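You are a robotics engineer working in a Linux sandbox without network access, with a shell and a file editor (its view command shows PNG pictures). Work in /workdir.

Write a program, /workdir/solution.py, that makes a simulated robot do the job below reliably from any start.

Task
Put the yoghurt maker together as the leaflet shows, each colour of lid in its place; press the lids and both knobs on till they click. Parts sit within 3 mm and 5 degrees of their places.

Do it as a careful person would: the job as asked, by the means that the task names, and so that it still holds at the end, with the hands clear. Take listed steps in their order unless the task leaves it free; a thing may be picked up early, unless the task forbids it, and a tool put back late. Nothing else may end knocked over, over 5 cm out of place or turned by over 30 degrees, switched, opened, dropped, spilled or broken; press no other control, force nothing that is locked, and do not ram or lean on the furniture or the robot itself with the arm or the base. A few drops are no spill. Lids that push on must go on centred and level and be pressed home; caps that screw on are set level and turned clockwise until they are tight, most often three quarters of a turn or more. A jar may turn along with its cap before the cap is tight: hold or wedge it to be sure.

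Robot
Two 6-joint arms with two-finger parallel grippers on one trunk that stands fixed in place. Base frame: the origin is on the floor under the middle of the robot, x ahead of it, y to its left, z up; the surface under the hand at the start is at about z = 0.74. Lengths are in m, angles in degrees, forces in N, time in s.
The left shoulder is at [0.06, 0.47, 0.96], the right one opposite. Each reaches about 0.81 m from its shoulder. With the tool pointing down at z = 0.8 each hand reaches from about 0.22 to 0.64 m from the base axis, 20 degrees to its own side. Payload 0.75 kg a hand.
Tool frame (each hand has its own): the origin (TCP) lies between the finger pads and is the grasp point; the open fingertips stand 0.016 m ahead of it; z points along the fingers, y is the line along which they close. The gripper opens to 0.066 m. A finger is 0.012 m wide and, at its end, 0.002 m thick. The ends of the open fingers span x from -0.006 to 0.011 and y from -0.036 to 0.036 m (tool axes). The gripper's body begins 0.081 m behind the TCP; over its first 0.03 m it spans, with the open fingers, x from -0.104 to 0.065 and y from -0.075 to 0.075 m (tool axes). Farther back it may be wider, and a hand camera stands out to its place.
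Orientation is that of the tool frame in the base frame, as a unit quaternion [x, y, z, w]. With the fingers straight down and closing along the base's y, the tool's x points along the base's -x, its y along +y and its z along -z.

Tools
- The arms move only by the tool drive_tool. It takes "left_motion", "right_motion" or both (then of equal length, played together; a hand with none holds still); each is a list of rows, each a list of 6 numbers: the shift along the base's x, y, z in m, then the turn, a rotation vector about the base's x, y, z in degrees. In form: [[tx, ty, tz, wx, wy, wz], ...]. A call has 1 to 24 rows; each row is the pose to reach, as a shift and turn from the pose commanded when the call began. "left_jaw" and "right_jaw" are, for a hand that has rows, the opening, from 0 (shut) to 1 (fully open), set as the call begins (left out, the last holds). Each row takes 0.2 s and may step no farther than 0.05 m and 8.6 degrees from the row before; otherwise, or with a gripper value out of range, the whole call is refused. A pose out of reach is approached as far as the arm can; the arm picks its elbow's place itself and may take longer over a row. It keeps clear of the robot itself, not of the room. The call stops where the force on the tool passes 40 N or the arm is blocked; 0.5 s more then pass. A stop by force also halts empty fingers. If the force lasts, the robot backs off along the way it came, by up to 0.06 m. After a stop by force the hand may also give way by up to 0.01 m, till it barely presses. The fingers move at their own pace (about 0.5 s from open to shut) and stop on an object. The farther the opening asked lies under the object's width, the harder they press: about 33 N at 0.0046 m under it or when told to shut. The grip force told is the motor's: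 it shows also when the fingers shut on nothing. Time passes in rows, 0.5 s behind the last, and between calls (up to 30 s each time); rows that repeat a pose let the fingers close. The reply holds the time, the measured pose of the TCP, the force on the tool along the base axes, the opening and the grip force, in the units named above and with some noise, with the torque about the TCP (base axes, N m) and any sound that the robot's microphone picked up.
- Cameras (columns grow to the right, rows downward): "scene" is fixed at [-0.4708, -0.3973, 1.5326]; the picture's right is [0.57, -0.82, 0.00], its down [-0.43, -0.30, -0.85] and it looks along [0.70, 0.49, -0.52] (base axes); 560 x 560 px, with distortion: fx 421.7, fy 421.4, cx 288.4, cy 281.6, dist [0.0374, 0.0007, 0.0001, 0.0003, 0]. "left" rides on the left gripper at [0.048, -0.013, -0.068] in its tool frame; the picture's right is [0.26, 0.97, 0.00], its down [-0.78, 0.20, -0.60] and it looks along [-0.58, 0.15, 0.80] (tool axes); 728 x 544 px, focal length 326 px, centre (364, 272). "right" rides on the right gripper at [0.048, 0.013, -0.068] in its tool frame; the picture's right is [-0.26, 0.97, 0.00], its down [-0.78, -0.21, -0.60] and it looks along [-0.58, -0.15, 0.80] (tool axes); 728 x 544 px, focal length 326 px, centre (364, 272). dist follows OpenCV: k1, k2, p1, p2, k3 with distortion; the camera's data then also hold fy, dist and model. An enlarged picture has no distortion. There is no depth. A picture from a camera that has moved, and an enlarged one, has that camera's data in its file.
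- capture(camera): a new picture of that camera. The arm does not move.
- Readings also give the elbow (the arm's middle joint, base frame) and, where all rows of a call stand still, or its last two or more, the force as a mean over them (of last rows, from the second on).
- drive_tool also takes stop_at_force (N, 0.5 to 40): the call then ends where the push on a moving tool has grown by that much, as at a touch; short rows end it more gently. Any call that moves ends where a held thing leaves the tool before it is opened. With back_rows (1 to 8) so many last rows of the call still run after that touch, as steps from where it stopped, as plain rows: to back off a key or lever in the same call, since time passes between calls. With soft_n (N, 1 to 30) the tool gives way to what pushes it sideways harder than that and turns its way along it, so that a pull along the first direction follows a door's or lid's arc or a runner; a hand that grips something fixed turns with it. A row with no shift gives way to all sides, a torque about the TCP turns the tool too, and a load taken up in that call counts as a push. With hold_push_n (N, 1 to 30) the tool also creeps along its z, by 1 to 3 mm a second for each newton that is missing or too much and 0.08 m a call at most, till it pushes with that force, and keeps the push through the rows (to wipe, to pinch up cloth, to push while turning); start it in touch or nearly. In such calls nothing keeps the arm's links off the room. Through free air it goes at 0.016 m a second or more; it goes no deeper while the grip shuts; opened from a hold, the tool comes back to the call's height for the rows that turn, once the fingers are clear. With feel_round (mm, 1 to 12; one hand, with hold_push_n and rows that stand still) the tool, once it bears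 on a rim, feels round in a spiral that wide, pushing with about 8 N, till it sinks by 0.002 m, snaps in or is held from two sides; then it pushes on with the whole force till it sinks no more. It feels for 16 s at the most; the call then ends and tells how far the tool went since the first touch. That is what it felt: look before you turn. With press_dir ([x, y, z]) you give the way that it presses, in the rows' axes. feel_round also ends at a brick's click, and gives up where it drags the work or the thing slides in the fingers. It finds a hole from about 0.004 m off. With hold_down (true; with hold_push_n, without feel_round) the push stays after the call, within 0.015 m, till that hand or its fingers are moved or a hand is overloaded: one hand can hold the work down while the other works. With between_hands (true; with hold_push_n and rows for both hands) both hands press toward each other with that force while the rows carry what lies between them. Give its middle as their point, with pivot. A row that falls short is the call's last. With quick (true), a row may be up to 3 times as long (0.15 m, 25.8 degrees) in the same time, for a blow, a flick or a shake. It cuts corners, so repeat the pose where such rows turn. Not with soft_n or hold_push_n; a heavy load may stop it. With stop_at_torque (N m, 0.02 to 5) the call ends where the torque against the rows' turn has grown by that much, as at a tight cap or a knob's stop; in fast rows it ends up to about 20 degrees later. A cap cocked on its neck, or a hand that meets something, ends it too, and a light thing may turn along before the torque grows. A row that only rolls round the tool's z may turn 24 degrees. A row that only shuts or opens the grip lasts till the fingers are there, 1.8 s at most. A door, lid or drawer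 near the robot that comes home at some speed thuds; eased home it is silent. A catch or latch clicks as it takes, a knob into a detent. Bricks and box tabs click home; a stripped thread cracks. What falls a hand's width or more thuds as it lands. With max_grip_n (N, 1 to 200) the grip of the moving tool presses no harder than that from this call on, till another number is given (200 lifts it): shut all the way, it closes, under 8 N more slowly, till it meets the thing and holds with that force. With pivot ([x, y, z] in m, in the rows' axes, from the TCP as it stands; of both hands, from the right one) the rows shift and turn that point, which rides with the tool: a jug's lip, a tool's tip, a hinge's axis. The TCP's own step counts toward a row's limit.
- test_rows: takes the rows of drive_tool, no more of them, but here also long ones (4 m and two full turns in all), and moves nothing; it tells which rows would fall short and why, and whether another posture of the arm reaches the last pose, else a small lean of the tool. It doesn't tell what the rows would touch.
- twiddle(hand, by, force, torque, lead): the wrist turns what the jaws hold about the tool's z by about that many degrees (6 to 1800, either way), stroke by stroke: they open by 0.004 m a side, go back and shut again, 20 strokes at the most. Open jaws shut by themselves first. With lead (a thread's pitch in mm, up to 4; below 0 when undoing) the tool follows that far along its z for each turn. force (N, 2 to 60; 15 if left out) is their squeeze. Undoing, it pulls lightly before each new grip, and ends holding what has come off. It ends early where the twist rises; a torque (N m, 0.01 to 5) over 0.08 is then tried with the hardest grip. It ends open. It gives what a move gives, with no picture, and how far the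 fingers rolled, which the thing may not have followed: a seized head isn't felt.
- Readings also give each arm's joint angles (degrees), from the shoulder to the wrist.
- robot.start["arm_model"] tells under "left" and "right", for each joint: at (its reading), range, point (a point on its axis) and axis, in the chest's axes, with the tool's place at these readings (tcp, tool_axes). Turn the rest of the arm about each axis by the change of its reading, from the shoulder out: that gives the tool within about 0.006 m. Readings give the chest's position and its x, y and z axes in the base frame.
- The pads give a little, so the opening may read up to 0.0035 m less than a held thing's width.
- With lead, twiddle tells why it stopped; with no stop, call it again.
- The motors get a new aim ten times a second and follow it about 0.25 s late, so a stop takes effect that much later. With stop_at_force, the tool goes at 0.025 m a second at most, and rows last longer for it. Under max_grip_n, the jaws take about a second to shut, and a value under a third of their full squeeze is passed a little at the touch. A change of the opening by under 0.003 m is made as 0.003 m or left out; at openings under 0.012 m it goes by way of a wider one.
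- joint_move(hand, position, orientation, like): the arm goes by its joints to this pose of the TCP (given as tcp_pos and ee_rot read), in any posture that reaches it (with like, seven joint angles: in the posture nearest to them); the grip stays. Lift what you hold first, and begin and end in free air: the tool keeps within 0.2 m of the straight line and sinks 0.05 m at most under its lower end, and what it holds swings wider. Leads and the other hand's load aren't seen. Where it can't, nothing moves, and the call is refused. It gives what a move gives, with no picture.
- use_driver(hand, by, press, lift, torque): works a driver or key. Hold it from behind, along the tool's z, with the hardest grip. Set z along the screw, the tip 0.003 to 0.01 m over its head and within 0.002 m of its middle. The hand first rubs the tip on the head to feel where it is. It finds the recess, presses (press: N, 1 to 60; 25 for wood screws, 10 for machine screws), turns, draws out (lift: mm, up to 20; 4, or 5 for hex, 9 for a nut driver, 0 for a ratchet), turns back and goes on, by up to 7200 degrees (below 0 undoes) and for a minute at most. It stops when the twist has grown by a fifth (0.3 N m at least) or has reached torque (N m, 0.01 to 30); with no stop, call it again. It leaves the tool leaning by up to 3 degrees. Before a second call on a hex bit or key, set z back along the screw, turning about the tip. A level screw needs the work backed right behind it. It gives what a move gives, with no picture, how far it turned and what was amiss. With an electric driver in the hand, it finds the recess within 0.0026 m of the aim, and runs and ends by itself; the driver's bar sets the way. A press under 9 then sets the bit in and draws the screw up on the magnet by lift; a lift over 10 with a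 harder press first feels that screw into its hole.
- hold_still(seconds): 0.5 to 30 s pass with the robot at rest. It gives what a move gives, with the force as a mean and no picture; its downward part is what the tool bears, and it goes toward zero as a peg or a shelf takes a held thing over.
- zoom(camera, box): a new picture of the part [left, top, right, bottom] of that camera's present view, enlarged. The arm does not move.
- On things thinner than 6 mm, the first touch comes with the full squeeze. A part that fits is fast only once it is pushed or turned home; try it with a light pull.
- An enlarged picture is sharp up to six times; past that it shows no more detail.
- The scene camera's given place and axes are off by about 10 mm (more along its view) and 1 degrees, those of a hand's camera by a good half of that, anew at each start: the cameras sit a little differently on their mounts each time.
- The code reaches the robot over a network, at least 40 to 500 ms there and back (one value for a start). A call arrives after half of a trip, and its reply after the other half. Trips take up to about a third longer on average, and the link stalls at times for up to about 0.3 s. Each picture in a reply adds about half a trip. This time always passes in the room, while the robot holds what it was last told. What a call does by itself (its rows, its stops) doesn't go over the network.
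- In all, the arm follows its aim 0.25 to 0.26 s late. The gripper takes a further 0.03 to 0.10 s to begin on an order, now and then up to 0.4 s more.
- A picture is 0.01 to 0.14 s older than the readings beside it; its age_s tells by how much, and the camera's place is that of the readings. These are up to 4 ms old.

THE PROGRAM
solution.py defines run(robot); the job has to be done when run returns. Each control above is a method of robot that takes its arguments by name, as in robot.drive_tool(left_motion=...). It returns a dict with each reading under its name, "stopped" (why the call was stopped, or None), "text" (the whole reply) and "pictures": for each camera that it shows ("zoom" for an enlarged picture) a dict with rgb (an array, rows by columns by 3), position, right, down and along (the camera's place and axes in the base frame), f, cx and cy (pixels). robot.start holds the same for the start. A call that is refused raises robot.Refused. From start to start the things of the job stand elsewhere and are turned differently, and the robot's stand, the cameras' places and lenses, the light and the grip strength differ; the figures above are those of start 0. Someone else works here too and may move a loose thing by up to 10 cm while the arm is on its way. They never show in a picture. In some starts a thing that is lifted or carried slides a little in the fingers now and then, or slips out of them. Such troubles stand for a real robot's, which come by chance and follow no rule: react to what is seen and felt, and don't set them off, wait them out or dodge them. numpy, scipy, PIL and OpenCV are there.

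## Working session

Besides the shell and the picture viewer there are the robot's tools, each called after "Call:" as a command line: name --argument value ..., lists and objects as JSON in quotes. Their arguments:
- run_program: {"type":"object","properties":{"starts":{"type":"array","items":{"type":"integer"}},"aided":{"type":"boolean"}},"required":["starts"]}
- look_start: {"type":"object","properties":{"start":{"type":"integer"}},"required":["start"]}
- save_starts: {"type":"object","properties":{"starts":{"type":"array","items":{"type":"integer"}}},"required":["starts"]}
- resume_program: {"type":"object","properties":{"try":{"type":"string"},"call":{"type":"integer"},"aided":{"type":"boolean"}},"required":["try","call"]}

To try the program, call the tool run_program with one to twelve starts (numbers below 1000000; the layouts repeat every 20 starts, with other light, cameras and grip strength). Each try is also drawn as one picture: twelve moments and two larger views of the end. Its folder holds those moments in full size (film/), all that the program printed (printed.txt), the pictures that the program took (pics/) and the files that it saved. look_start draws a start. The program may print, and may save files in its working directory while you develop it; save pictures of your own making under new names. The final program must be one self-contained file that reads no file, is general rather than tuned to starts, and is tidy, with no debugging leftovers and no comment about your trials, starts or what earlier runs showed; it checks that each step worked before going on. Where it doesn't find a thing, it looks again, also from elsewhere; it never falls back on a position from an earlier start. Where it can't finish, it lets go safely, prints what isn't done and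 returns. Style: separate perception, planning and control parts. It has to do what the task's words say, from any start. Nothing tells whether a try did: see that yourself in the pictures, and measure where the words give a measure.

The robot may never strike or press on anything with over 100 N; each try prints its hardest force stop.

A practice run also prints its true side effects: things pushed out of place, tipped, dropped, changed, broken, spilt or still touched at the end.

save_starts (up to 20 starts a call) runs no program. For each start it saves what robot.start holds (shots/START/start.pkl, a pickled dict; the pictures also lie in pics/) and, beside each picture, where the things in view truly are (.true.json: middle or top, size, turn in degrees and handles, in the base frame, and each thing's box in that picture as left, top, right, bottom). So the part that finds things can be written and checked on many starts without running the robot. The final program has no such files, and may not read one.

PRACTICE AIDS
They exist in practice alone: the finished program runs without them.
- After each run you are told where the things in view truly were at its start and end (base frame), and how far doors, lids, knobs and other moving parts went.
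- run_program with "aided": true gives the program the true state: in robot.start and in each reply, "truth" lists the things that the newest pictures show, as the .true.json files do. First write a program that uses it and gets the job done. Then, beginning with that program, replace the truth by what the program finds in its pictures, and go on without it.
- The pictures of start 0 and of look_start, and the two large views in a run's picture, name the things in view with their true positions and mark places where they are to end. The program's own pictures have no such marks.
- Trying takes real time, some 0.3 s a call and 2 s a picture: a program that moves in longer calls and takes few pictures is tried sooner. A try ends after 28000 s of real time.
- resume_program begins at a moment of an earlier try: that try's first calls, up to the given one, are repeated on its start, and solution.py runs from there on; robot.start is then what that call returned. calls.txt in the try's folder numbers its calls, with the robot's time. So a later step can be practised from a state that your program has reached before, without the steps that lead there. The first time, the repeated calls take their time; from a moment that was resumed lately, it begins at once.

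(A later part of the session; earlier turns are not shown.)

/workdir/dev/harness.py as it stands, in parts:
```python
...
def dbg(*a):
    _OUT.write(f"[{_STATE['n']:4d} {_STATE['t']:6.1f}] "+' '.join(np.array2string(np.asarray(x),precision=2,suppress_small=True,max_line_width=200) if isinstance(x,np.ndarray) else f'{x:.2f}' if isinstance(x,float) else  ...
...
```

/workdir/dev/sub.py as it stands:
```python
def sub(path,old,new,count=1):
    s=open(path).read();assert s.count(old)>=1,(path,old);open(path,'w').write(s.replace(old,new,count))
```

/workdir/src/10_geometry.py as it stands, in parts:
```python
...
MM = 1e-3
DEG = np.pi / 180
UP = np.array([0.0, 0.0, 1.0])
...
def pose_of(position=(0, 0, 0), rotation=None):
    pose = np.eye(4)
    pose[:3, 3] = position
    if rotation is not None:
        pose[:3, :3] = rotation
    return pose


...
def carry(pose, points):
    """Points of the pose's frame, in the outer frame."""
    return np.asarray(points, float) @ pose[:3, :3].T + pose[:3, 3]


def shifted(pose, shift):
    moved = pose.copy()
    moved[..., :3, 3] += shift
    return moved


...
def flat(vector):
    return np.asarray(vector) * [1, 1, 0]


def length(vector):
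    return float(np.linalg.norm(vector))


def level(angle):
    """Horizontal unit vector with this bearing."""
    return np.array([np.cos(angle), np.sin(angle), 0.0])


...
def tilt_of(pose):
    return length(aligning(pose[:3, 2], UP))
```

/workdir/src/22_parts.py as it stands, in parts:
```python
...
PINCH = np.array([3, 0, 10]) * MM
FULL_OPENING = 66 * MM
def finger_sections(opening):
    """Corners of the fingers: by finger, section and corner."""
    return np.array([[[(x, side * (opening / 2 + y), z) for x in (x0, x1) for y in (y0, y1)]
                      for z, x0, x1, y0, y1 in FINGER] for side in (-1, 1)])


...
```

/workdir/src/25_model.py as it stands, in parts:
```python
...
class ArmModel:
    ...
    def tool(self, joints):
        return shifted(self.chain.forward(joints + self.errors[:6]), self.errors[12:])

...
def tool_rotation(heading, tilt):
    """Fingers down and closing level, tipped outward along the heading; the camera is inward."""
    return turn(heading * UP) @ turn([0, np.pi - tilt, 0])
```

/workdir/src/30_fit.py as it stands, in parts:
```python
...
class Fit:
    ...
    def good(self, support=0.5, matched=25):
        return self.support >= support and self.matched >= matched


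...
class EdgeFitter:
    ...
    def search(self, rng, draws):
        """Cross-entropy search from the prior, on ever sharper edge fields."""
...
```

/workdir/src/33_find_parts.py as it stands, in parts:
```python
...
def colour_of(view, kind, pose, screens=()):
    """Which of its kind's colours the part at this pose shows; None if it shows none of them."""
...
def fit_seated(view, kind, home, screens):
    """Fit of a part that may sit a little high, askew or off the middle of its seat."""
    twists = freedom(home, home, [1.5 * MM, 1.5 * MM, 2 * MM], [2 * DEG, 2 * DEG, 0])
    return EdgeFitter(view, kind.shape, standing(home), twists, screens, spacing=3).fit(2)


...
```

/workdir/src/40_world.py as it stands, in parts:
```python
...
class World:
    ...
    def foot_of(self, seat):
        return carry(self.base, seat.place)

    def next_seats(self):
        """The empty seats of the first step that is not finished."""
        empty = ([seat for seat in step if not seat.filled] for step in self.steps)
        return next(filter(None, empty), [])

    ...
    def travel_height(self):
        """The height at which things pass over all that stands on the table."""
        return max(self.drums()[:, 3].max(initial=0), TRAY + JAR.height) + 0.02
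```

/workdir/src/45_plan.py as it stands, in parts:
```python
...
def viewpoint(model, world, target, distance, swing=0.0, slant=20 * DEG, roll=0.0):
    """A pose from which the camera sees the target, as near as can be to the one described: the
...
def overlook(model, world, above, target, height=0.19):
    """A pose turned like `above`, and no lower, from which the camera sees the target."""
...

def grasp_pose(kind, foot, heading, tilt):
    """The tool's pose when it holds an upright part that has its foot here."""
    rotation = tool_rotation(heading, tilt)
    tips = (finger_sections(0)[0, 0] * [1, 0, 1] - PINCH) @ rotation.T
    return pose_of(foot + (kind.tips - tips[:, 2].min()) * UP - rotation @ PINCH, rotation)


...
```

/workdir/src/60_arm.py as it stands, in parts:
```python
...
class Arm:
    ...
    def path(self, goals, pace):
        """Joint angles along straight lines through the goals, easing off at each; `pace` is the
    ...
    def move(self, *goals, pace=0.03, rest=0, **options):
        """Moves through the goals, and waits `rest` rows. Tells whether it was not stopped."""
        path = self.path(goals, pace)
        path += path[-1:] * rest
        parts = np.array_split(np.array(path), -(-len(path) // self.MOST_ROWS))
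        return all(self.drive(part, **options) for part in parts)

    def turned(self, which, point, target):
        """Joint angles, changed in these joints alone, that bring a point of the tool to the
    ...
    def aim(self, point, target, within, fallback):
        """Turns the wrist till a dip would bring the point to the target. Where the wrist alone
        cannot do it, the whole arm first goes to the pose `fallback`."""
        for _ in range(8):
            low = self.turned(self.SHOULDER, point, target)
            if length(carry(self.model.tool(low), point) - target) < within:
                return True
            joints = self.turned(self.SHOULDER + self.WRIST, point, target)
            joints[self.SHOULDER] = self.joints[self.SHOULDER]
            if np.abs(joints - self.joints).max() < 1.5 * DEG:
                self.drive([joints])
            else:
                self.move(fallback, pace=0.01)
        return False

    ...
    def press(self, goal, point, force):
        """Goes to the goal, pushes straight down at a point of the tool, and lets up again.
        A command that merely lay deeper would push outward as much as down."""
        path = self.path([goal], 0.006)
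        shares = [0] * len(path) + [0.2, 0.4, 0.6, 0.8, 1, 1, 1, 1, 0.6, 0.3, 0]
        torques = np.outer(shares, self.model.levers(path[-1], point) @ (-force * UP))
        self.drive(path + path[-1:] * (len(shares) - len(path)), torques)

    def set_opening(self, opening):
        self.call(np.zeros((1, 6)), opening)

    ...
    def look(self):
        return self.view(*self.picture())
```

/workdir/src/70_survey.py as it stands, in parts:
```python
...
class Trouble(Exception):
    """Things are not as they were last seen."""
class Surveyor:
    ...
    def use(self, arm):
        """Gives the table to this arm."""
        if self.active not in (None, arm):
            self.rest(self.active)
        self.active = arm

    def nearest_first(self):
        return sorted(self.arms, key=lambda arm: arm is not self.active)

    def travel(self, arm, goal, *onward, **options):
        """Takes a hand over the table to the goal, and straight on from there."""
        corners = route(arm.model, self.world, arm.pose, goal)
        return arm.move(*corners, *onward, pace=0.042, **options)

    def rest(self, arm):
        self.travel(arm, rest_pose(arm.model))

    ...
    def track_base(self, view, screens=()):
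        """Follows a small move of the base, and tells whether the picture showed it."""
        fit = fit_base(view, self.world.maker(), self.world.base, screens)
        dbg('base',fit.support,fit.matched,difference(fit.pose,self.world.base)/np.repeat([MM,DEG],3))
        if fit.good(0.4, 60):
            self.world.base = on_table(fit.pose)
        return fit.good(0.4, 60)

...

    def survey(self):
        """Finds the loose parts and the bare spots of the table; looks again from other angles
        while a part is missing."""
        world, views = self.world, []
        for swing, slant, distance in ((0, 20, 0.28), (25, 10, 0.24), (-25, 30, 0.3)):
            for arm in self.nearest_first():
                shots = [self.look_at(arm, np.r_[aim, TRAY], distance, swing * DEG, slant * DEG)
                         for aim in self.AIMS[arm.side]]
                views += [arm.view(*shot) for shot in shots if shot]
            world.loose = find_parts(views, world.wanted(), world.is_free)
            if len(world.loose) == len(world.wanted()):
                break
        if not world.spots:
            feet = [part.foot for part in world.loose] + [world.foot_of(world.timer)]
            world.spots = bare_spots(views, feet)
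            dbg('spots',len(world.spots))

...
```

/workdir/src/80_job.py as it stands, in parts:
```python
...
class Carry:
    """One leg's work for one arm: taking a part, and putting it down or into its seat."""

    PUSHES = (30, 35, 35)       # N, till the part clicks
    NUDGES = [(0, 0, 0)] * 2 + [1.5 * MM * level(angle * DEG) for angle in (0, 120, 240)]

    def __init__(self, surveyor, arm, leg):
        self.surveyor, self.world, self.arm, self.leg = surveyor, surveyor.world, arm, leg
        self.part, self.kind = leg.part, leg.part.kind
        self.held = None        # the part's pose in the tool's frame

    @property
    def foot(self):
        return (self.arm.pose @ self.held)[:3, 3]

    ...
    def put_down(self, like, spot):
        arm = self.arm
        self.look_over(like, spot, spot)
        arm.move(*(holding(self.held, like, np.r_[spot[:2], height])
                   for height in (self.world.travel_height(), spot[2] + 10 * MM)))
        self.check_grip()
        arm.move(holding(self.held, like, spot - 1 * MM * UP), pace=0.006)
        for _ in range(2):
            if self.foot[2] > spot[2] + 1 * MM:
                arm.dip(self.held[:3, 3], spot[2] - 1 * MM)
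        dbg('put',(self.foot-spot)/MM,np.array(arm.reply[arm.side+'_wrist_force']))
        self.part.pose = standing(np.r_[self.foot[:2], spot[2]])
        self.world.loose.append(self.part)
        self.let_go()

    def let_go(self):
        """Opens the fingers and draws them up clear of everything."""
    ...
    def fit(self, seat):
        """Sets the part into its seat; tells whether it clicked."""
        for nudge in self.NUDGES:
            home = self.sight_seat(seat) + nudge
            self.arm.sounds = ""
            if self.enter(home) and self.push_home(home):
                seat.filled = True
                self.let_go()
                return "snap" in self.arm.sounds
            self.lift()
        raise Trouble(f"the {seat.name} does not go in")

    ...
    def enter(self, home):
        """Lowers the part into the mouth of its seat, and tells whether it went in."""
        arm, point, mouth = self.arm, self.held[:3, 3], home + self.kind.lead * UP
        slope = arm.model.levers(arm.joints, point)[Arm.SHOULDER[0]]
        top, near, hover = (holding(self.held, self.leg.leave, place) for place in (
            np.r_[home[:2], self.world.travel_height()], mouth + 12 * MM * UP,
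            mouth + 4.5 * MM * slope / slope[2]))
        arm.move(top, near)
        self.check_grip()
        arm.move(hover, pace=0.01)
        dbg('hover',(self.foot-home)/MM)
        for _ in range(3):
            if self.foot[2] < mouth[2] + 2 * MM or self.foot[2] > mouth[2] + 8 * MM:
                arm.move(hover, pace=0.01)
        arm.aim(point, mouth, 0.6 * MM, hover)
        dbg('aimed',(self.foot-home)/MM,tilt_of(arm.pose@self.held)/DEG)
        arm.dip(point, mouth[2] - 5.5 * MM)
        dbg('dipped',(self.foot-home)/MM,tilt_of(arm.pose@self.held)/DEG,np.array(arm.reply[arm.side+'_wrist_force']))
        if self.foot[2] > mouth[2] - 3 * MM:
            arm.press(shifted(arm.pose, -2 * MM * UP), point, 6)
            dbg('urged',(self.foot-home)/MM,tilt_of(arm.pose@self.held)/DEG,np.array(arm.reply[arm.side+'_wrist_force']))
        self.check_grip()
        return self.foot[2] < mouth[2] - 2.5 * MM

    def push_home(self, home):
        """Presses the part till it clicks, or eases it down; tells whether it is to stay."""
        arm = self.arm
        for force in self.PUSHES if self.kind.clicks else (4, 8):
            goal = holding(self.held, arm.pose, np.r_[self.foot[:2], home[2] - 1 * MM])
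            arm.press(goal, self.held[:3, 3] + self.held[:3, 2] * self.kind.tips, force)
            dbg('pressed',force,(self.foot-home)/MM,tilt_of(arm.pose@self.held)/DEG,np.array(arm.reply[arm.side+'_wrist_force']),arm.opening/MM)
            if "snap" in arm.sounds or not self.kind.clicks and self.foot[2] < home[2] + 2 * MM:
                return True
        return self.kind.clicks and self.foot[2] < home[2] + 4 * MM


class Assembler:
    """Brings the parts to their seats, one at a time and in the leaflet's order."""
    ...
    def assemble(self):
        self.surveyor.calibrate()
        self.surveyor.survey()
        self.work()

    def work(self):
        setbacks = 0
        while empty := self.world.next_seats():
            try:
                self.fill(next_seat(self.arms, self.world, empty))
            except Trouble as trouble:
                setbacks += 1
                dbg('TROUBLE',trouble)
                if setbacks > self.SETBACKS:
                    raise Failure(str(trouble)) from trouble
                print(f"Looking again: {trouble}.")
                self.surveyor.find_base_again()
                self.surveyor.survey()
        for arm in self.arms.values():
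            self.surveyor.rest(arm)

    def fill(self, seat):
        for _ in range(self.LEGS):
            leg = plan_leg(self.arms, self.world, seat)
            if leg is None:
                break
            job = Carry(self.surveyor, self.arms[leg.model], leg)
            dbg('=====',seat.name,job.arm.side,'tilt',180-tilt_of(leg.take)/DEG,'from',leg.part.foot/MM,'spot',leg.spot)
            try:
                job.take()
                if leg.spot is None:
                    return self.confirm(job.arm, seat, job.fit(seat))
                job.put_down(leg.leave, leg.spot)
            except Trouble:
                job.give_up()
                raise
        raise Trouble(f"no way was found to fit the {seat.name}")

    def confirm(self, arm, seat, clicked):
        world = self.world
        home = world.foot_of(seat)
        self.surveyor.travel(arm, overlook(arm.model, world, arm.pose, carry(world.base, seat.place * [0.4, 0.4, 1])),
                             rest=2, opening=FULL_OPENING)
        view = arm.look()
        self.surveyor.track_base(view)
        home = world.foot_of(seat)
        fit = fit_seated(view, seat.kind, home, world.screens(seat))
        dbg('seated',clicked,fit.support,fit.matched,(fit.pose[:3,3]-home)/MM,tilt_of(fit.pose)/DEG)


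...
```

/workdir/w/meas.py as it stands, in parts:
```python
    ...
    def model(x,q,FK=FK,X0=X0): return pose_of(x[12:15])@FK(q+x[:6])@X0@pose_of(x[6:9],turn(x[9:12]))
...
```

```bash
cd /workdir && cat dev/sub.py && cat > /tmp/e1.py <<'EOF'
import sys;sys.path.insert(0,'/workdir/dev')
from sub import sub
sub('src/60_arm.py','''        for _ in range(8):
            low = self.turned(self.SHOULDER, point, target)
            if length(carry(self.model.tool(low), point) - target) < within:
                return True
''','''        for allowed in np.linspace(within, within + 0.7 * MM, 14):
            low = self.turned(self.SHOULDER, point, target)
            if length(carry(self.model.tool(low), point) - target) < allowed:
                return True
''')
sub('src/80_job.py','''    NUDGES = [(0, 0, 0)] * 2 + [1.5 * MM * level(angle * DEG) for angle in (0, 120, 240)]
''','''    NUDGES = [(0, 0, 0)] * 3 + [1.5 * MM * level(angle * DEG) for angle in (0, 180, 90, 270)]
''')
sub('src/80_job.py','''        """Sets the part into its seat; tells whether it clicked."""
''','''        """Sets the part into its seat and lets go."""
''')
sub('src/80_job.py','''                self.let_go()
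                return "snap" in self.arm.sounds
''','''                return self.let_go()
''')
sub('src/80_job.py','''        return self.foot[2] < mouth[2] - 2.5 * MM
''','''        return self.foot[2] < mouth[2] - 2.5 * MM or self.clicked()
''')
sub('src/80_job.py','''            if "snap" in arm.sounds or not self.kind.clicks and self.foot[2] < home[2] + 2 * MM:
                return True
        return self.kind.clicks and self.foot[2] < home[2] + 4 * MM
''','''            if self.clicked() or not self.kind.clicks and self.foot[2] < home[2] + 2 * MM:
                return True
        return self.kind.clicks and self.foot[2] < home[2] + 4 * MM

    def clicked(self):
        return "snap" in self.arm.sounds

    def confirm(self, seat):
        """Makes sure by sight that the part sits in its seat. One that has not clicked, or
        stands proud, is pressed with the fingertips."""
        for force in (*self.PUSHES, None):
            pose = self.surveyor.inspect(self.arm, seat)
            if pose is None:
                break
            sits = self.world.sits(seat, pose)
            if sits and (self.clicked() or not self.kind.clicks or force is None):
                return
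            if force:
                self.press_top(pose, force if self.kind.clicks else 6)
        if not self.clicked():
            seat.filled = False
            raise Trouble(f"the {seat.name} is not in its place")

    def press_top(self, pose, force):
        arm, world, rotation = self.arm, self.world, self.leg.leave[:3, :3]
        tip = lowest_tip(rotation)
        touch = pose_of(carry(pose, self.kind.height * UP) - rotation @ tip, rotation)
        high = shifted(touch, (world.travel_height() - carry(touch, tip)[2]) * UP)
        hover = shifted(touch, 5 * MM * UP)
        self.surveyor.use(arm)
        self.surveyor.travel(arm, high, opening=0)
        arm.move(hover, pace=0.01)
        arm.aim(tip, carry(touch, tip), 1.5 * MM, hover)
        arm.press(shifted(touch, -1 * MM * UP), tip, force)
        arm.move(high)
''')
s=open('/workdir/src/80_job.py').read()
i=s.index('    def confirm(self, arm, seat, clicked):')
s=s[:i]+'''    def release(self):
        """Leaves both hands open and clear of the work."""
        for arm in self.surveyor.nearest_first():
            arm.set_opening(FULL_OPENING)
            self.surveyor.rest(arm)


def run(robot):
    assembler = Assembler(robot)
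    try:
        assembler.assemble()
    except (Failure, robot.Refused) as failure:
        left = ", ".join(seat.name for seat in assembler.world.seats if not seat.filled)
        print(f"Stopped: {failure}. Not fitted: {left}.")
    else:
        print("The yoghurt maker is put together.")
    assembler.release()
'''
open('/workdir/src/80_job.py','w').write(s)
sub('src/80_job.py','''                    return self.confirm(job.arm, seat, job.fit(seat))
''','''                    job.fit(seat)
                    return job.confirm(seat)
''')
sub('src/80_job.py','''        for arm in self.arms.values():
            self.surveyor.rest(arm)

    def fill''','''
    def fill''')
sub('src/45_plan.py','''def grasp_pose(kind, foot, heading, tilt):
    """The tool's pose when it holds an upright part that has its foot here."""
    rotation = tool_rotation(heading, tilt)
    tips = (finger_sections(0)[0, 0] * [1, 0, 1] - PINCH) @ rotation.T
    return pose_of(foot + (kind.tips - tips[:, 2].min()) * UP - rotation @ PINCH, rotation)
''','''def lowest_tip(rotation):
    """The lowest point between the fingertips, in the frame of a tool that is turned so."""
    tips = finger_sections(0)[0, 0] * [1, 0, 1]
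    return tips[np.argmin(tips @ rotation[2])]


def grasp_pose(kind, foot, heading, tilt):
    """The tool's pose when it holds an upright part that has its foot here."""
    rotation = tool_rotation(heading, tilt)
    below = rotation[2] @ (PINCH - lowest_tip(rotation))
    return pose_of(foot + (kind.tips + below) * UP - rotation @ PINCH, rotation)
''')
sub('src/40_world.py','''    def next_seats(self):''','''    def sits(self, seat, pose):
        """Whether a part with this pose is home in the seat, going by where its top is."""
        kind = seat.kind
        off = carry(pose, kind.rim[1] * UP) - self.foot_of(seat) - kind.rim[1] * UP
        return length(flat(off)) < 3.5 * MM and off[2] < 2 * MM and tilt_of(pose) < 5 * DEG

    def next_seats(self):''')
sub('src/70_survey.py','''    def survey(self):''','''    def inspect(self, arm, seat):
        """The pose of the part that lies in or on this seat, or None if no picture shows one."""
        world, pose = self.world, None
        target = carry(world.base, seat.place * [0.4, 0.4, 1])
        stances = [overlook(arm.model, world, arm.pose, target)] + [
            viewpoint(arm.model, world, world.foot_of(seat), 0.18, swing * DEG, slant * DEG)
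            for swing, slant in ((0, 35), (25, 20), (-25, 20))]
        for stance in (stance for stance in stances if stance is not None):
            self.travel(arm, stance, rest=2, opening=FULL_OPENING)
            view = arm.look()
            self.track_base(view)
            screens = world.screens(seat)
            fit = fit_seated(view, seat.kind, world.foot_of(seat), screens)
            dbg('seated',arm.sounds,fit.support,fit.matched,(fit.pose[:3,3]-world.foot_of(seat))/MM,tilt_of(fit.pose)/DEG,colour_of(view,seat.kind,fit.pose,screens),world.sits(seat,fit.pose))
            if fit.good(0.55, 20) and colour_of(view, seat.kind, fit.pose, screens) == seat.colour:
                pose = fit.pose
                if world.sits(seat, pose):
                    break
        return pose

    def survey(self):''')
EOF
python3 /tmp/e1.py && dev/build.sh && cat > w/sum.py <<'EOF'
import sys,glob,re
# short account of runs: troubles, odd readings, truth of tilted things
for run in sys.argv[1:]:
  for d in sorted(glob.glob(f'/workdir/runs/{run}*')):
    L=open(d+'/log.txt').read().split('\n');print('#####',d.split('/')[-1],L[-2])
    cur='';n=dict(hover=0,pressed=0,urged=0,seated=0,legs=0,snap=0);shown=None
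    for l in L:
        if '=====' in l:cur=l;n['legs']+=1
        for k in ('hover','pressed','urged','seated'):n[k]+=f'] {k} ' in l
        n['snap']+='heard: snap' in l
        odd='TROUBLE' in l or 'Traceback' in l or 'Error' in l or ('>>' in l and 'heard: snap' not in l) or 'NOTE' in l
        m=re.search(r'truth (.*) \[.*tilt (\d+)',l)
        if m and int(m[2])>7:odd=True
        if '] seated' in l and not l.endswith('True') or '] seated' in l and 'None' in l:odd=True
        m=re.search(r'\] (held|sighted|base|seated \w*) ?([\d.]+) (\d+)',l)
        if m and float(m[2])<{'base':.45}.get(m[1],.55):odd=True
        if odd:
            if shown!=cur:print(cur[:110]);shown=cur
            print('    ',l[:150])
    print('  ',n)
EOF
python3 w/sum.py 016
```

```text
def sub(path,old,new,count=1):
    s=open(path).read();assert s.count(old)>=1,(path,old);open(path,'w').write(s.replace(old,new,count))
1961 solution.py
##### 016_start0 [ 622  945.6] real 935.59 cpu 88.06
[  58  101.3] ===== timer knob right tilt 12.00 from [ 329.56 -101.12  744.69] spot None
     [  61  115.7] sighted 0.17 25 [ 6.65  3.57 14.63] 759.32 black
     [  63  117.8] TROUBLE the timer knob has gone from its place
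[  86  147.4] ===== timer knob right tilt 12.00 from [ 353.65 -119.83  744.72] spot None
     [ 110  188.2] seated True 0.88 22 [-0.29  0.13 -0.11] 0.50
[ 110  188.2] ===== jar 7 right tilt 36.00 from [ 692.98 -214.32  741.33] spot None
     [ 118  203.1]    >> drive_tool ['stopped in row 5 (right hand): the held thing left the tool; the commanded pose is now the measured one']
     [ 119  204.2] TROUBLE the jar has slipped from the fingers
[ 142  234.9] ===== jar 7 right tilt 36.00 from [ 692.71 -213.33  741.74] spot None
     [ 167  281.1] seated False 0.64 143 [-0.63 -0.59 -1.42] 3.10
[ 167  281.1] ===== jar 6 right tilt 20.00 from [ 469.51 -310.57  746.36] spot None
     [ 190  312.1] seated False 0.80 292 [-0.81 -0.84 -0.08] 0.59
[ 206  339.9] ===== jar 2 left tilt 12.00 from [367.29 176.09 740.  ] spot None
     [ 251  397.0] seated False 0.86 233 [-0.69  0.64 -0.18] 0.28
[ 251  397.0] ===== jar 1 right tilt 36.00 from [ 469.81 -241.1   746.2 ] spot None
     [ 274  433.2] seated False 0.59 128 [-0.45 -0.95 -1.16] 3.03
[ 274  433.2] ===== jar 5 right tilt 16.00 from [ 470.01 -171.21  745.86] spot None
     [ 303  470.5] seated False 0.78 267 [ 0.65 -0.29 -0.49] 0.50
[ 319  498.3] ===== jar 3 left tilt 179.98 from [364.23 175.21 740.  ] spot None
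     [ 342  532.5] seated False 0.85 313 [-0.93 -0.08 -0.7 ] 0.73
[ 342  532.5] ===== jar 4 right tilt 32.00 from [ 539.73 -171.47  745.14] spot None
     [ 370  571.8] seated False 0.67 64 [-0.88 -0.95  0.03] 0.35
[ 370  571.8] ===== blue lid on jar 7 right tilt 36.00 from [ 328.86 -310.73  747.53] spot None
     [ 396  606.9] seated True 0.77 134 [-0.32 -0.41 -0.26] 0.44
[ 396  606.9] ===== red lid on jar 6 right tilt 20.00 from [ 399.68 -100.16  746.93] spot None
     [ 416  635.4] seated True 0.74 166 [ 0.04 -0.15 -0.01] 0.66
[ 435  660.6] ===== yellow lid on jar 2 left tilt 28.00 from [399.86 -98.86 746.07] spot None
     [ 455  692.6] seated True 0.81 142 [-0.1   0.4   0.01] 0.20
[ 455  692.6] ===== white lid on jar 1 right tilt 32.00 from [ 399.05 -240.46  747.3 ] spot None
     [ 477  728.2] seated True 0.79 154 [-0.14 -1.44  0.45] 0.24
[ 477  728.2] ===== blue lid on jar 5 right tilt 16.00 from [ 399.47 -310.15  746.62] spot None
     [ 502  763.3] seated True 0.83 196 [-0.26 -0.28  0.28] 0.04
[ 517  793.9] ===== red lid on jar 3 left tilt 179.98 from [365.54 172.01 739.55] spot None
     [ 545  828.7] seated True 0.73 158 [-0.24  0.51 -0.43] 0.49
[ 545  828.7] ===== yellow lid on jar 4 right tilt 32.00 from [ 329.73 -240.08  745.99] spot None
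     [ 566  863.4] seated True 0.80 129 [ 1.   -0.59  0.06] 0.28
[ 566  863.4] ===== dome left tilt 8.00 from [475.19 342.48 739.55] spot None
     [ 595  902.3] seated False 0.87 248 [-0.21  0.72  0.12] 0.53
[ 595  902.3] ===== dome knob right tilt 32.00 from [ 469.96 -100.96  745.61] spot None
     [ 620  940.0] seated True 0.89 122 [ 0.42  1.35 -1.81] 0.22
   {'hover': 18, 'pressed': 17, 'urged': 11, 'seated': 17, 'legs': 23, 'snap': 9}
```

Call:
run_program --starts '[1,2,3,4,10]' --aided true

```text
start 1: the program did not end by itself; ended at 262 s after 128 calls; force stops 0; side effects: yog jar5 is still touched; picture: runs/017_start1/film.png
truly, at the start (base frame, m): yoghurt maker middle [0.398, 0.078, 0.768], turned -83.0 degrees; stoneware jar middle [0.49, -0.24, 0.777], turned 180.0 degrees; stoneware jar middle [0.49, -0.31, 0.777], turned 180.0 degrees; stoneware jar middle [0.42, -0.24, 0.777], turned 180.0 degrees; stoneware jar middle [0.42, -0.31, 0.777], turned 180.0 degrees; stoneware jar middle [0.49, -0.17, 0.777], turned 180.0 degrees; stoneware jar middle [0.42, -0.17, 0.777], turned 180.0 degrees; stoneware jar middle [0.502, -0.095, 0.777], turned 75.0 degrees; yoghurt maker dome middle [0.361, 0.359, 0.775], turned 24.0 degrees; jar lid middle [0.35, -0.24, 0.752], turned 180.0 degrees; jar lid middle [0.28, -0.17, 0.752], turned 180.0 degrees; jar lid middle [0.35, -0.31, 0.752], turned 180.0 degrees; jar lid middle [0.28, -0.24, 0.752], turned 180.0 degrees; jar lid middle [0.35, -0.1, 0.752], turned 180.0 degrees; jar lid middle [0.35, -0.17, 0.752], turned 180.0 degrees; jar lid middle [0.28, -0.31, 0.752], turned 180.0 degrees
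truly, at the end (base frame, m): yoghurt maker middle [0.398, 0.078, 0.768], turned -83.0 degrees; stoneware jar middle [0.49, -0.24, 0.777], turned 180.0 degrees; stoneware jar middle [0.49, -0.31, 0.777], turned 180.0 degrees; stoneware jar middle [0.42, -0.24, 0.777], turned 180.0 degrees; stoneware jar middle [0.42, -0.31, 0.777], turned 180.0 degrees; stoneware jar middle [0.49, -0.17, 0.777], turned 180.0 degrees; stoneware jar middle [0.288, -0.124, 0.863], turned -161.0 degrees; stoneware jar middle [0.502, -0.095, 0.777], turned 75.0 degrees; yoghurt maker dome middle [0.361, 0.359, 0.775], turned 24.0 degrees; jar lid middle [0.35, -0.24, 0.752], turned 180.0 degrees; jar lid middle [0.28, -0.17, 0.752], turned 180.0 degrees; jar lid middle [0.35, -0.31, 0.752], turned 180.0 degrees; jar lid middle [0.28, -0.24, 0.752], turned 180.0 degrees; jar lid middle [0.35, -0.1, 0.752], turned 180.0 degrees; jar lid middle [0.35, -0.17, 0.752], turned 180.0 degrees; jar lid middle [0.28, -0.31, 0.752], turned 180.0 degrees

start 2: the program ran to its end; ended at 936 s after 507 calls; force stops 0; side effects: none; picture: runs/017_start2/film.png
truly, at the start (base frame, m): yoghurt maker middle [0.451, 0.031, 0.768], turned -92.0 degrees; stoneware jar middle [0.54, -0.29, 0.777], turned 180.0 degrees; stoneware jar middle [0.54, -0.36, 0.777], turned 180.0 degrees; stoneware jar middle [0.47, -0.29, 0.777], turned 180.0 degrees; stoneware jar middle [0.47, -0.36, 0.777], turned 180.0 degrees; stoneware jar middle [0.54, -0.22, 0.777], turned 180.0 degrees; stoneware jar middle [0.47, -0.22, 0.777], turned 180.0 degrees; stoneware jar middle [0.54, -0.15, 0.777], turned 180.0 degrees; yoghurt maker dome middle [0.456, 0.304, 0.775], turned -176.0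 degrees; jar lid middle [0.4, -0.29, 0.752], turned 180.0 degrees; jar lid middle [0.33, -0.22, 0.752], turned 180.0 degrees; jar lid middle [0.4, -0.36, 0.752], turned 180.0 degrees; jar lid middle [0.33, -0.29, 0.752], turned 180.0 degrees; jar lid middle [0.4, -0.15, 0.752], turned 180.0 degrees; jar lid middle [0.4, -0.22, 0.752], turned 180.0 degrees; jar lid middle [0.33, -0.36, 0.752], turned 180.0 degrees
truly, at the end (base frame, m): yoghurt maker middle [0.451, 0.031, 0.768], turned -92.0 degrees; stoneware jar middle [0.474, 0.096, 0.801], turned -130.0 degrees; stoneware jar middle [0.417, 0.065, 0.801], turned -137.0 degrees; stoneware jar middle [0.472, 0.03, 0.801], turned -165.0 degrees; stoneware jar middle [0.528, -0.004, 0.801], turned -162.0 degrees; stoneware jar middle [0.415, 0.0, 0.801], turned 158.0 degrees; stoneware jar middle [0.529, 0.062, 0.801], turned -141.0 degrees; stoneware jar middle [0.47, -0.035, 0.801], turned -180.0 degrees; yoghurt maker dome middle [0.472, 0.029, 0.823], turned 159.0 degrees; jar lid middle [0.472, 0.03, 0.828], turned 178.0 degrees; jar lid middle [0.474, 0.096, 0.828], turned -139.0 degrees; jar lid middle [0.415, 0.0, 0.828], turned -157.0 degrees; jar lid middle [0.417, 0.065, 0.828], turned -169.0 degrees; jar lid middle [0.47, -0.035, 0.828], turned -176.0 degrees; jar lid middle [0.529, 0.062, 0.828], turned -121.0 degrees; jar lid middle [0.528, -0.004, 0.828], turned -168.0 degrees
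The yoghurt maker is put together.

start 3: the program ran to its end; ended at 1408 s after 800 calls; force stops 0; side effects: none; picture: runs/017_start3/film.png
truly, at the start (base frame, m): yoghurt maker middle [0.383, 0.093, 0.768], turned -86.0 degrees; stoneware jar middle [0.49, -0.24, 0.777], turned 180.0 degrees; stoneware jar middle [0.49, -0.31, 0.777], turned 180.0 degrees; stoneware jar middle [0.42, -0.24, 0.777], turned 180.0 degrees; stoneware jar middle [0.42, -0.31, 0.777], turned 180.0 degrees; stoneware jar middle [0.49, -0.17, 0.777], turned 180.0 degrees; stoneware jar middle [0.42, -0.17, 0.777], turned 180.0 degrees; stoneware jar middle [0.49, -0.1, 0.777], turned 180.0 degrees; yoghurt maker dome middle [0.43, 0.325, 0.775], turned -90.0 degrees; jar lid middle [0.35, -0.24, 0.752], turned 180.0 degrees; jar lid middle [0.28, -0.17, 0.752], turned 180.0 degrees; jar lid middle [0.35, -0.31, 0.752], turned 180.0 degrees; jar lid middle [0.28, -0.24, 0.752], turned 180.0 degrees; jar lid middle [0.35, -0.1, 0.752], turned 180.0 degrees; jar lid middle [0.35, -0.17, 0.752], turned 180.0 degrees; jar lid middle [0.28, -0.31, 0.752], turned 180.0 degrees
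truly, at the end (base frame, m): yoghurt maker middle [0.382, 0.091, 0.768], turned -85.0 degrees; stoneware jar middle [0.398, 0.158, 0.801], turned -136.0 degrees; stoneware jar middle [0.345, 0.12, 0.801], turned -136.0 degrees; stoneware jar middle [0.404, 0.093, 0.801], turned -141.0 degrees; stoneware jar middle [0.351, 0.056, 0.801], turned -170.0 degrees; stoneware jar middle [0.457, 0.13, 0.801], turned -128.0 degrees; stoneware jar middle [0.41, 0.028, 0.801], turned -170.0 degrees; stoneware jar middle [0.463, 0.065, 0.801], turned -139.0 degrees; yoghurt maker dome middle [0.402, 0.094, 0.823], turned -121.0 degrees; jar lid middle [0.404, 0.093, 0.828], turned -172.0 degrees; jar lid middle [0.398, 0.158, 0.828], turned -144.0 degrees; jar lid middle [0.463, 0.065, 0.828], turned -145.0 degrees; jar lid middle [0.345, 0.12, 0.828], turned 153.0 degrees; jar lid middle [0.41, 0.028, 0.828], turned 177.0 degrees; jar lid middle [0.457, 0.13, 0.828], turned -143.0 degrees; jar lid middle [0.351, 0.056, 0.828], turned -176.0 degrees
Looking again: something keeps the fingers from the jar.
Looking again: the jar has slipped from the fingers.
Looking again: the lid has gone from its place.
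Looking again: the dome has slipped from the fingers.
The yoghurt maker is put together.

start 4: the program ran to its end; ended at 882 s after 579 calls; force stops 0; side effects: none; picture: runs/017_start4/film.png
truly, at the start (base frame, m): yoghurt maker middle [0.487, 0.024, 0.768], turned -90.0 degrees; stoneware jar middle [0.59, -0.29, 0.777], turned 180.0 degrees; stoneware jar middle [0.59, -0.36, 0.777], turned 180.0 degrees; stoneware jar middle [0.52, -0.29, 0.777], turned 180.0 degrees; stoneware jar middle [0.52, -0.36, 0.777], turned 180.0 degrees; stoneware jar middle [0.59, -0.22, 0.777], turned 180.0 degrees; stoneware jar middle [0.52, -0.22, 0.777], turned 180.0 degrees; stoneware jar middle [0.701, -0.384, 0.771], turned 114.0 degrees; yoghurt maker dome middle [0.506, 0.274, 0.775], turned -86.0 degrees; jar lid middle [0.45, -0.29, 0.752], turned 180.0 degrees; jar lid middle [0.38, -0.22, 0.752], turned 180.0 degrees; jar lid middle [0.45, -0.36, 0.752], turned 180.0 degrees; jar lid middle [0.38, -0.29, 0.752], turned 180.0 degrees; jar lid middle [0.45, -0.15, 0.752], turned 180.0 degrees; jar lid middle [0.45, -0.22, 0.752], turned 180.0 degrees; jar lid middle [0.38, -0.36, 0.752], turned 180.0 degrees
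truly, at the end (base frame, m): yoghurt maker middle [0.485, 0.023, 0.768], turned -88.0 degrees; stoneware jar middle [0.452, -0.011, 0.801], turned 174.0 degrees; stoneware jar middle [0.508, -0.042, 0.801], turned -158.0 degrees; stoneware jar middle [0.507, 0.024, 0.801], turned -162.0 degrees; stoneware jar middle [0.565, -0.007, 0.801], turned -162.0 degrees; stoneware jar middle [0.505, 0.09, 0.801], turned -123.0 degrees; stoneware jar middle [0.563, 0.057, 0.801], turned -143.0 degrees; stoneware jar middle [0.45, 0.055, 0.801], turned 158.0 degrees; yoghurt maker dome middle [0.505, 0.022, 0.823], turned -108.0 degrees; jar lid middle [0.507, 0.024, 0.828], turned 178.0 degrees; jar lid middle [0.505, 0.09, 0.828], turned -118.0 degrees; jar lid middle [0.452, -0.011, 0.828], turned -157.0 degrees; jar lid middle [0.45, 0.055, 0.828], turned -158.0 degrees; jar lid middle [0.508, -0.042, 0.828], turned -176.0 degrees; jar lid middle [0.563, 0.057, 0.828], turned -114.0 degrees; jar lid middle [0.565, -0.007, 0.828], turned 180.0 degrees
Looking again: the jar has slipped from the fingers.
The yoghurt maker is put together.

start 10: the program ran to its end; ended at 820 s after 525 calls; force stops 0; side effects: none; picture: runs/017_start10/film.png
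truly, at the start (base frame, m): yoghurt maker middle [0.51, -0.021, 0.768], turned -95.0 degrees; stoneware jar middle [0.59, -0.34, 0.777], turned 180.0 degrees; stoneware jar middle [0.59, -0.41, 0.777], turned 180.0 degrees; stoneware jar middle [0.52, -0.34, 0.777], turned 180.0 degrees; stoneware jar middle [0.52, -0.41, 0.777], turned 180.0 degrees; stoneware jar middle [0.59, -0.27, 0.777], turned 180.0 degrees; stoneware jar middle [0.52, -0.27, 0.777], turned 180.0 degrees; stoneware jar middle [0.733, -0.331, 0.771], turned 168.0 degrees; yoghurt maker dome middle [0.481, 0.329, 0.775], turned 90.0 degrees; jar lid middle [0.45, -0.34, 0.752], turned 180.0 degrees; jar lid middle [0.38, -0.27, 0.752], turned 180.0 degrees; jar lid middle [0.45, -0.41, 0.752], turned 180.0 degrees; jar lid middle [0.38, -0.34, 0.752], turned 180.0 degrees; jar lid middle [0.45, -0.2, 0.752], turned 180.0 degrees; jar lid middle [0.45, -0.27, 0.752], turned 180.0 degrees; jar lid middle [0.38, -0.41, 0.752], turned 180.0 degrees
truly, at the end (base frame, m): yoghurt maker middle [0.51, -0.021, 0.768], turned -95.0 degrees; stoneware jar middle [0.525, -0.088, 0.801], turned -166.0 degrees; stoneware jar middle [0.478, 0.014, 0.801], turned -172.0 degrees; stoneware jar middle [0.531, -0.023, 0.801], turned -177.0 degrees; stoneware jar middle [0.584, -0.061, 0.801], turned -161.0 degrees; stoneware jar middle [0.472, -0.051, 0.801], turned -167.0 degrees; stoneware jar middle [0.537, 0.042, 0.801], turned -135.0 degrees; stoneware jar middle [0.59, 0.004, 0.801], turned -161.0 degrees; yoghurt maker dome middle [0.531, -0.024, 0.823], turned 60.0 degrees; jar lid middle [0.531, -0.023, 0.828], turned -180.0 degrees; jar lid middle [0.525, -0.088, 0.828], turned -173.0 degrees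; jar lid middle [0.472, -0.051, 0.828], turned -156.0 degrees; jar lid middle [0.478, 0.014, 0.828], turned -164.0 degrees; jar lid middle [0.537, 0.042, 0.828], turned -147.0 degrees; jar lid middle [0.59, 0.004, 0.828], turned -129.0 degrees; jar lid middle [0.584, -0.061, 0.828], turned -166.0 degrees
The yoghurt maker is put together.
```

```bash
cd /workdir; ls runs/017_start1; tail -25 runs/017_start1/log.txt | cut -c1-220; tail -5 runs/017_start1/calls.txt | cut -c1-300; cat runs/017_start1/printed.txt | tail; python3 w/sum.py 017_start2 017_start3 017_start4 017_start10
```

```text
calls.txt
film
film.png
log.txt
pics
printed.txt
solution.py
state_100.pkl
state_121.pkl
[ 100  191.3] part lid red [ 277.95 -168.16  745.94] 0.65
[ 100  191.3] part lid yellow [ 278.68 -238.21  746.49] 0.62
[ 100  191.3] part lid blue [ 279.34 -308.3   746.98] 0.61
[ 100  191.3] spots 51
[ 100  191.3] ===== timer knob right tilt 4.00 from [277.76 -98.11 745.18] spot None
[ 103  222.6] sighted 0.75 91 [ 1.25  0.26 -0.85] 744.33 black
[ 104  224.3] above [-1.15 -0.39  1.02]
[ 105  225.8] down [0.18 1.22 1.46]
[ 106  226.9] settled [-0.97 -0.12  1.36]
[ 107  228.0] gripped 26.60 33.10
[ 110  232.5] held 0.67 56 [ 0.54 -0.15 -0.76 -0.07  0.1  -0.  ] 26.60
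[ 110  232.5] base 0.70 626 [ 0.42 -0.08 -0.08 -0.04 -0.05  0.05]
[ 112  236.2] hover [-1.57  0.5   8.97]
[ 115  238.9] aimed [ 0.22 -0.27 10.37] 0.14
[ 116  240.0] dipped [ 0.14 -0.94  5.78] 0.53 [-2.7 -7.   4.4]
[ 117  243.3]    >> drive_tool ['heard: snap']
[ 117  243.3] pressed 30 [ 0.89 -0.03 -1.42] 0.28 [3.3 9.3 1.4] 27.00
[ 121  247.5] base 0.66 849 [-0.27 -0.16 -0.39 -0.03 -0.04 -0.02]
[ 121  247.5] seated snap 0.78 102 [-0.19  0.34 -1.06] 0.70 black True
[ 121  247.5] ===== jar 7 right tilt 179.98 from [ 418.73 -166.7   745.64] spot [ 0.28 -0.1   0.74]
[ 123  252.3] sighted 0.81 240 [ 0.09  0.21 -0.22] 745.41 terracotta
[ 124  254.1] above [-1.14 -0.52 -5.28]
[ 125  256.4] down [-0.98 -0.11 -0.26]
[ 125  256.4] settled [-0.98 -0.11 -0.26]
[ 126  258.0] gripped 44.30 33.10
124 254.1 s drive_tool
125 256.4 s drive_tool
126 258.0 s drive_tool
127 259.7 s drive_tool
128 261.8 s drive_tool
##### 017_start2 [ 507  936.2] real 1099.30 cpu 72.43
[  58  119.7] ===== timer knob right tilt 8.00 from [ 329.32 -150.64  744.97] spot None
     [  82  167.7] seated snap 0.97 36 [-0.38  0.16 -0.16] 0.97 None True
   {'hover': 17, 'pressed': 17, 'urged': 5, 'seated': 18, 'legs': 21, 'snap': 9}
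##### 017_start3 [ 800 1408.3] real 1587.48 cpu 162.01
[  92  167.6] ===== jar 7 right tilt 179.98 from [ 489.4  -102.02  745.66] spot [ 0.28 -0.1   0.75]
     [  96  176.2]    >> drive_tool ['stopped in row 3 (right hand): touch']
     [ 108  189.1] TROUBLE something keeps the fingers from the jar
[ 245  442.2] ===== jar 1 right tilt 179.98 from [ 418.66 -241.89  746.51] spot [ 0.28 -0.1   0.74]
     [ 252  458.2]    >> drive_tool ['stopped in row 6 (right hand): the held thing left the tool; the commanded pose is now the measured one']
     [ 253  459.6] TROUBLE the jar has slipped from the fingers
[ 513  915.8] ===== yellow lid on jar 2 left tilt 12.00 from [ 281.3  -100.48  744.1 ] spot None
     [ 516  924.5] sighted 0.14 29 [ 0.8  15.41 -9.48] 734.62 white
     [ 518  927.6] TROUBLE the lid has gone from its place
[ 691 1228.6] ===== yellow lid on jar 4 right tilt 24.00 from [ 278.29 -241.27  746.66] spot None
     [ 709 1262.8]       truth jar lid [344. 119. 835.] tilt 9 yaw 151.00
[ 714 1270.5] ===== dome left tilt 179.98 from [430.15 322.57 741.01] spot None
     [ 721 1285.5]    >> drive_tool ['stopped in row 6 (left hand): the held thing left the tool; the commanded pose is now the measured one']
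     [ 722 1286.8] TROUBLE the dome has slipped from the fingers
   {'hover': 19, 'pressed': 17, 'urged': 7, 'seated': 17, 'legs': 27, 'snap': 9}
##### 017_start4 [ 579  881.6] real 1080.82 cpu 79.71
[ 219  351.8] ===== jar 3 right tilt 8.00 from [ 590.63 -217.67  745.18] spot [ 0.35 -0.06  0.74]
     [ 223  359.1]    >> drive_tool ['stopped in row 3 (right hand): touch']
     [ 230  367.5]    >> drive_tool ['stopped in row 6 (right hand): the held thing left the tool; the commanded pose is now the measured one']
     [ 231  368.6] TROUBLE the jar has slipped from the fingers
   {'hover': 18, 'pressed': 17, 'urged': 11, 'seated': 17, 'legs': 22, 'snap': 9}
##### 017_start10 [ 525  819.8] real 1016.53 cpu 70.74
[  58  102.9] ===== timer knob right tilt 8.00 from [ 382.67 -197.39  746.29] spot None
     [  98  165.3] seated snap 1.00 19 [-0.15  0.04 -0.15] 0.32 None True
   {'hover': 21, 'pressed': 20, 'urged': 8, 'seated': 18, 'legs': 19, 'snap': 9}
```

```bash
cd /workdir && ls -la --time-style=full-iso runs/017_start1 runs/017_start1/film | head -40; ls -la --time-style=full-iso runs/017_start1/pics | tail -5; ls -la --time-style=full-iso runs/017_start2 | head -8; free -m; cat /sys/fs/cgroup/memory.max /sys/fs/cgroup/memory.peak /sys/fs/cgroup/memory.events 2>/dev/null; dmesg 2>/dev/null | tail -5; df -h /workdir; du -sh runs; grep -c . runs/017_start1/log.txt; grep -n -E 'part ' runs/017_start1/log.txt | awk '{print $2,$3}' | uniq -c
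```

```text
runs/017_start1:
total 1316
drwxr-xr-x  4 agent agent    4096 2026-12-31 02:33:50.213210326 +0000 .
drwxr-xr-x 26 agent agent    4096 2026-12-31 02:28:37.517195377 +0000 ..
-rw-r--r--  1 agent agent    2629 1970-01-01 00:00:00.000000000 +0000 calls.txt
drwxr-xr-x  2 agent agent    4096 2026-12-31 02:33:50.197210325 +0000 film
-rw-r--r--  1 agent agent 1115344 1970-01-01 00:00:00.000000000 +0000 film.png
-rw-r--r--  1 agent agent    5617 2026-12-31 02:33:13.505208571 +0000 log.txt
drwxr-xr-x  2 agent agent    4096 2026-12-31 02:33:07.380620097 +0000 pics
-rw-r--r--  1 agent agent       0 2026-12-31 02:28:22.432902933 +0000 printed.txt
-rw-r--r--  1 agent agent   90982 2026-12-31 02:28:22.101959950 +0000 solution.py
-rw-r--r--  1 agent agent   51118 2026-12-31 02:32:11.591373955 +0000 state_100.pkl
-rw-r--r--  1 agent agent   50793 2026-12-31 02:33:02.730453268 +0000 state_121.pkl

runs/017_start1/film:
total 2280
drwxr-xr-x 2 agent agent   4096 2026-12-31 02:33:50.197210325 +0000 .
drwxr-xr-x 4 agent agent   4096 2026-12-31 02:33:50.213210326 +0000 ..
-rw-r--r-- 1 agent agent 198613 1970-01-01 00:00:00.000000000 +0000 00_0s.png
-rw-r--r-- 1 agent agent 190225 1970-01-01 00:00:00.000000000 +0000 01_13s.png
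-rw-r--r-- 1 agent agent 191101 1970-01-01 00:00:00.000000000 +0000 02_36s.png
-rw-r--r-- 1 agent agent 192498 1970-01-01 00:00:00.000000000 +0000 03_52s.png
-rw-r--r-- 1 agent agent 190832 1970-01-01 00:00:00.000000000 +0000 04_78s.png
-rw-r--r-- 1 agent agent 191182 1970-01-01 00:00:00.000000000 +0000 05_88s.png
-rw-r--r-- 1 agent agent 190325 1970-01-01 00:00:00.000000000 +0000 06_105s.png
-rw-r--r-- 1 agent agent 190127 1970-01-01 00:00:00.000000000 +0000 07_126s.png
-rw-r--r-- 1 agent agent 191339 1970-01-01 00:00:00.000000000 +0000 08_164s.png
-rw-r--r-- 1 agent agent 190562 1970-01-01 00:00:00.000000000 +0000 09_186s.png
-rw-r--r-- 1 agent agent 190527 1970-01-01 00:00:00.000000000 +0000 10_246s.png
-rw-r--r-- 1 agent agent 199537 1970-01-01 00:00:00.000000000 +0000 11_262s.png
-rw-r--r-- 1 agent agent 540463 1970-01-01 00:00:00.000000000 +0000 134_right.png
-rw-r--r-- 1 agent agent    198 1970-01-01 00:00:00.000000000 +0000 146_right.json
-rw-r--r-- 1 agent agent 552102 1970-01-01 00:00:00.000000000 +0000 146_right.png
-rw-r--r-- 1 agent agent    195 1970-01-01 00:00:00.000000000 +0000 148_right.json
-rw-r--r-- 1 agent agent 541503 1970-01-01 00:00:00.000000000 +0000 148_right.png
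total 65448
drwxr-xr-x  4 agent agent     4096 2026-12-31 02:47:09.305248528 +0000 .
drwxr-xr-x 26 agent agent     4096 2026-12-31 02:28:37.517195377 +0000 ..
-rw-r--r--  1 agent agent    11245 1970-01-01 00:00:00.000000000 +0000 calls.txt
drwxr-xr-x  2 agent agent     4096 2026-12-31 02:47:09.265248526 +0000 film
-rw-r--r--  1 agent agent   977318 1970-01-01 00:00:00.000000000 +0000 film.png
-rw-r--r--  1 agent agent 64995799 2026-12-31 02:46:40.345247143 +0000 log.pkl
-rw-r--r--  1 agent agent    20545 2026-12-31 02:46:40.301247141 +0000 log.txt
               total        used        free      shared  buff/cache   available
Mem:            3984         331        3487          13         387        3652
Swap:              0           0           0
Filesystem      Size  Used Avail Use% Mounted on
/dev/vda        252G  3.2G   78G   4% /
1.7G	runs
89
     16 58 107.7]
     16 79 146.9]
     17 100 191.3]
```

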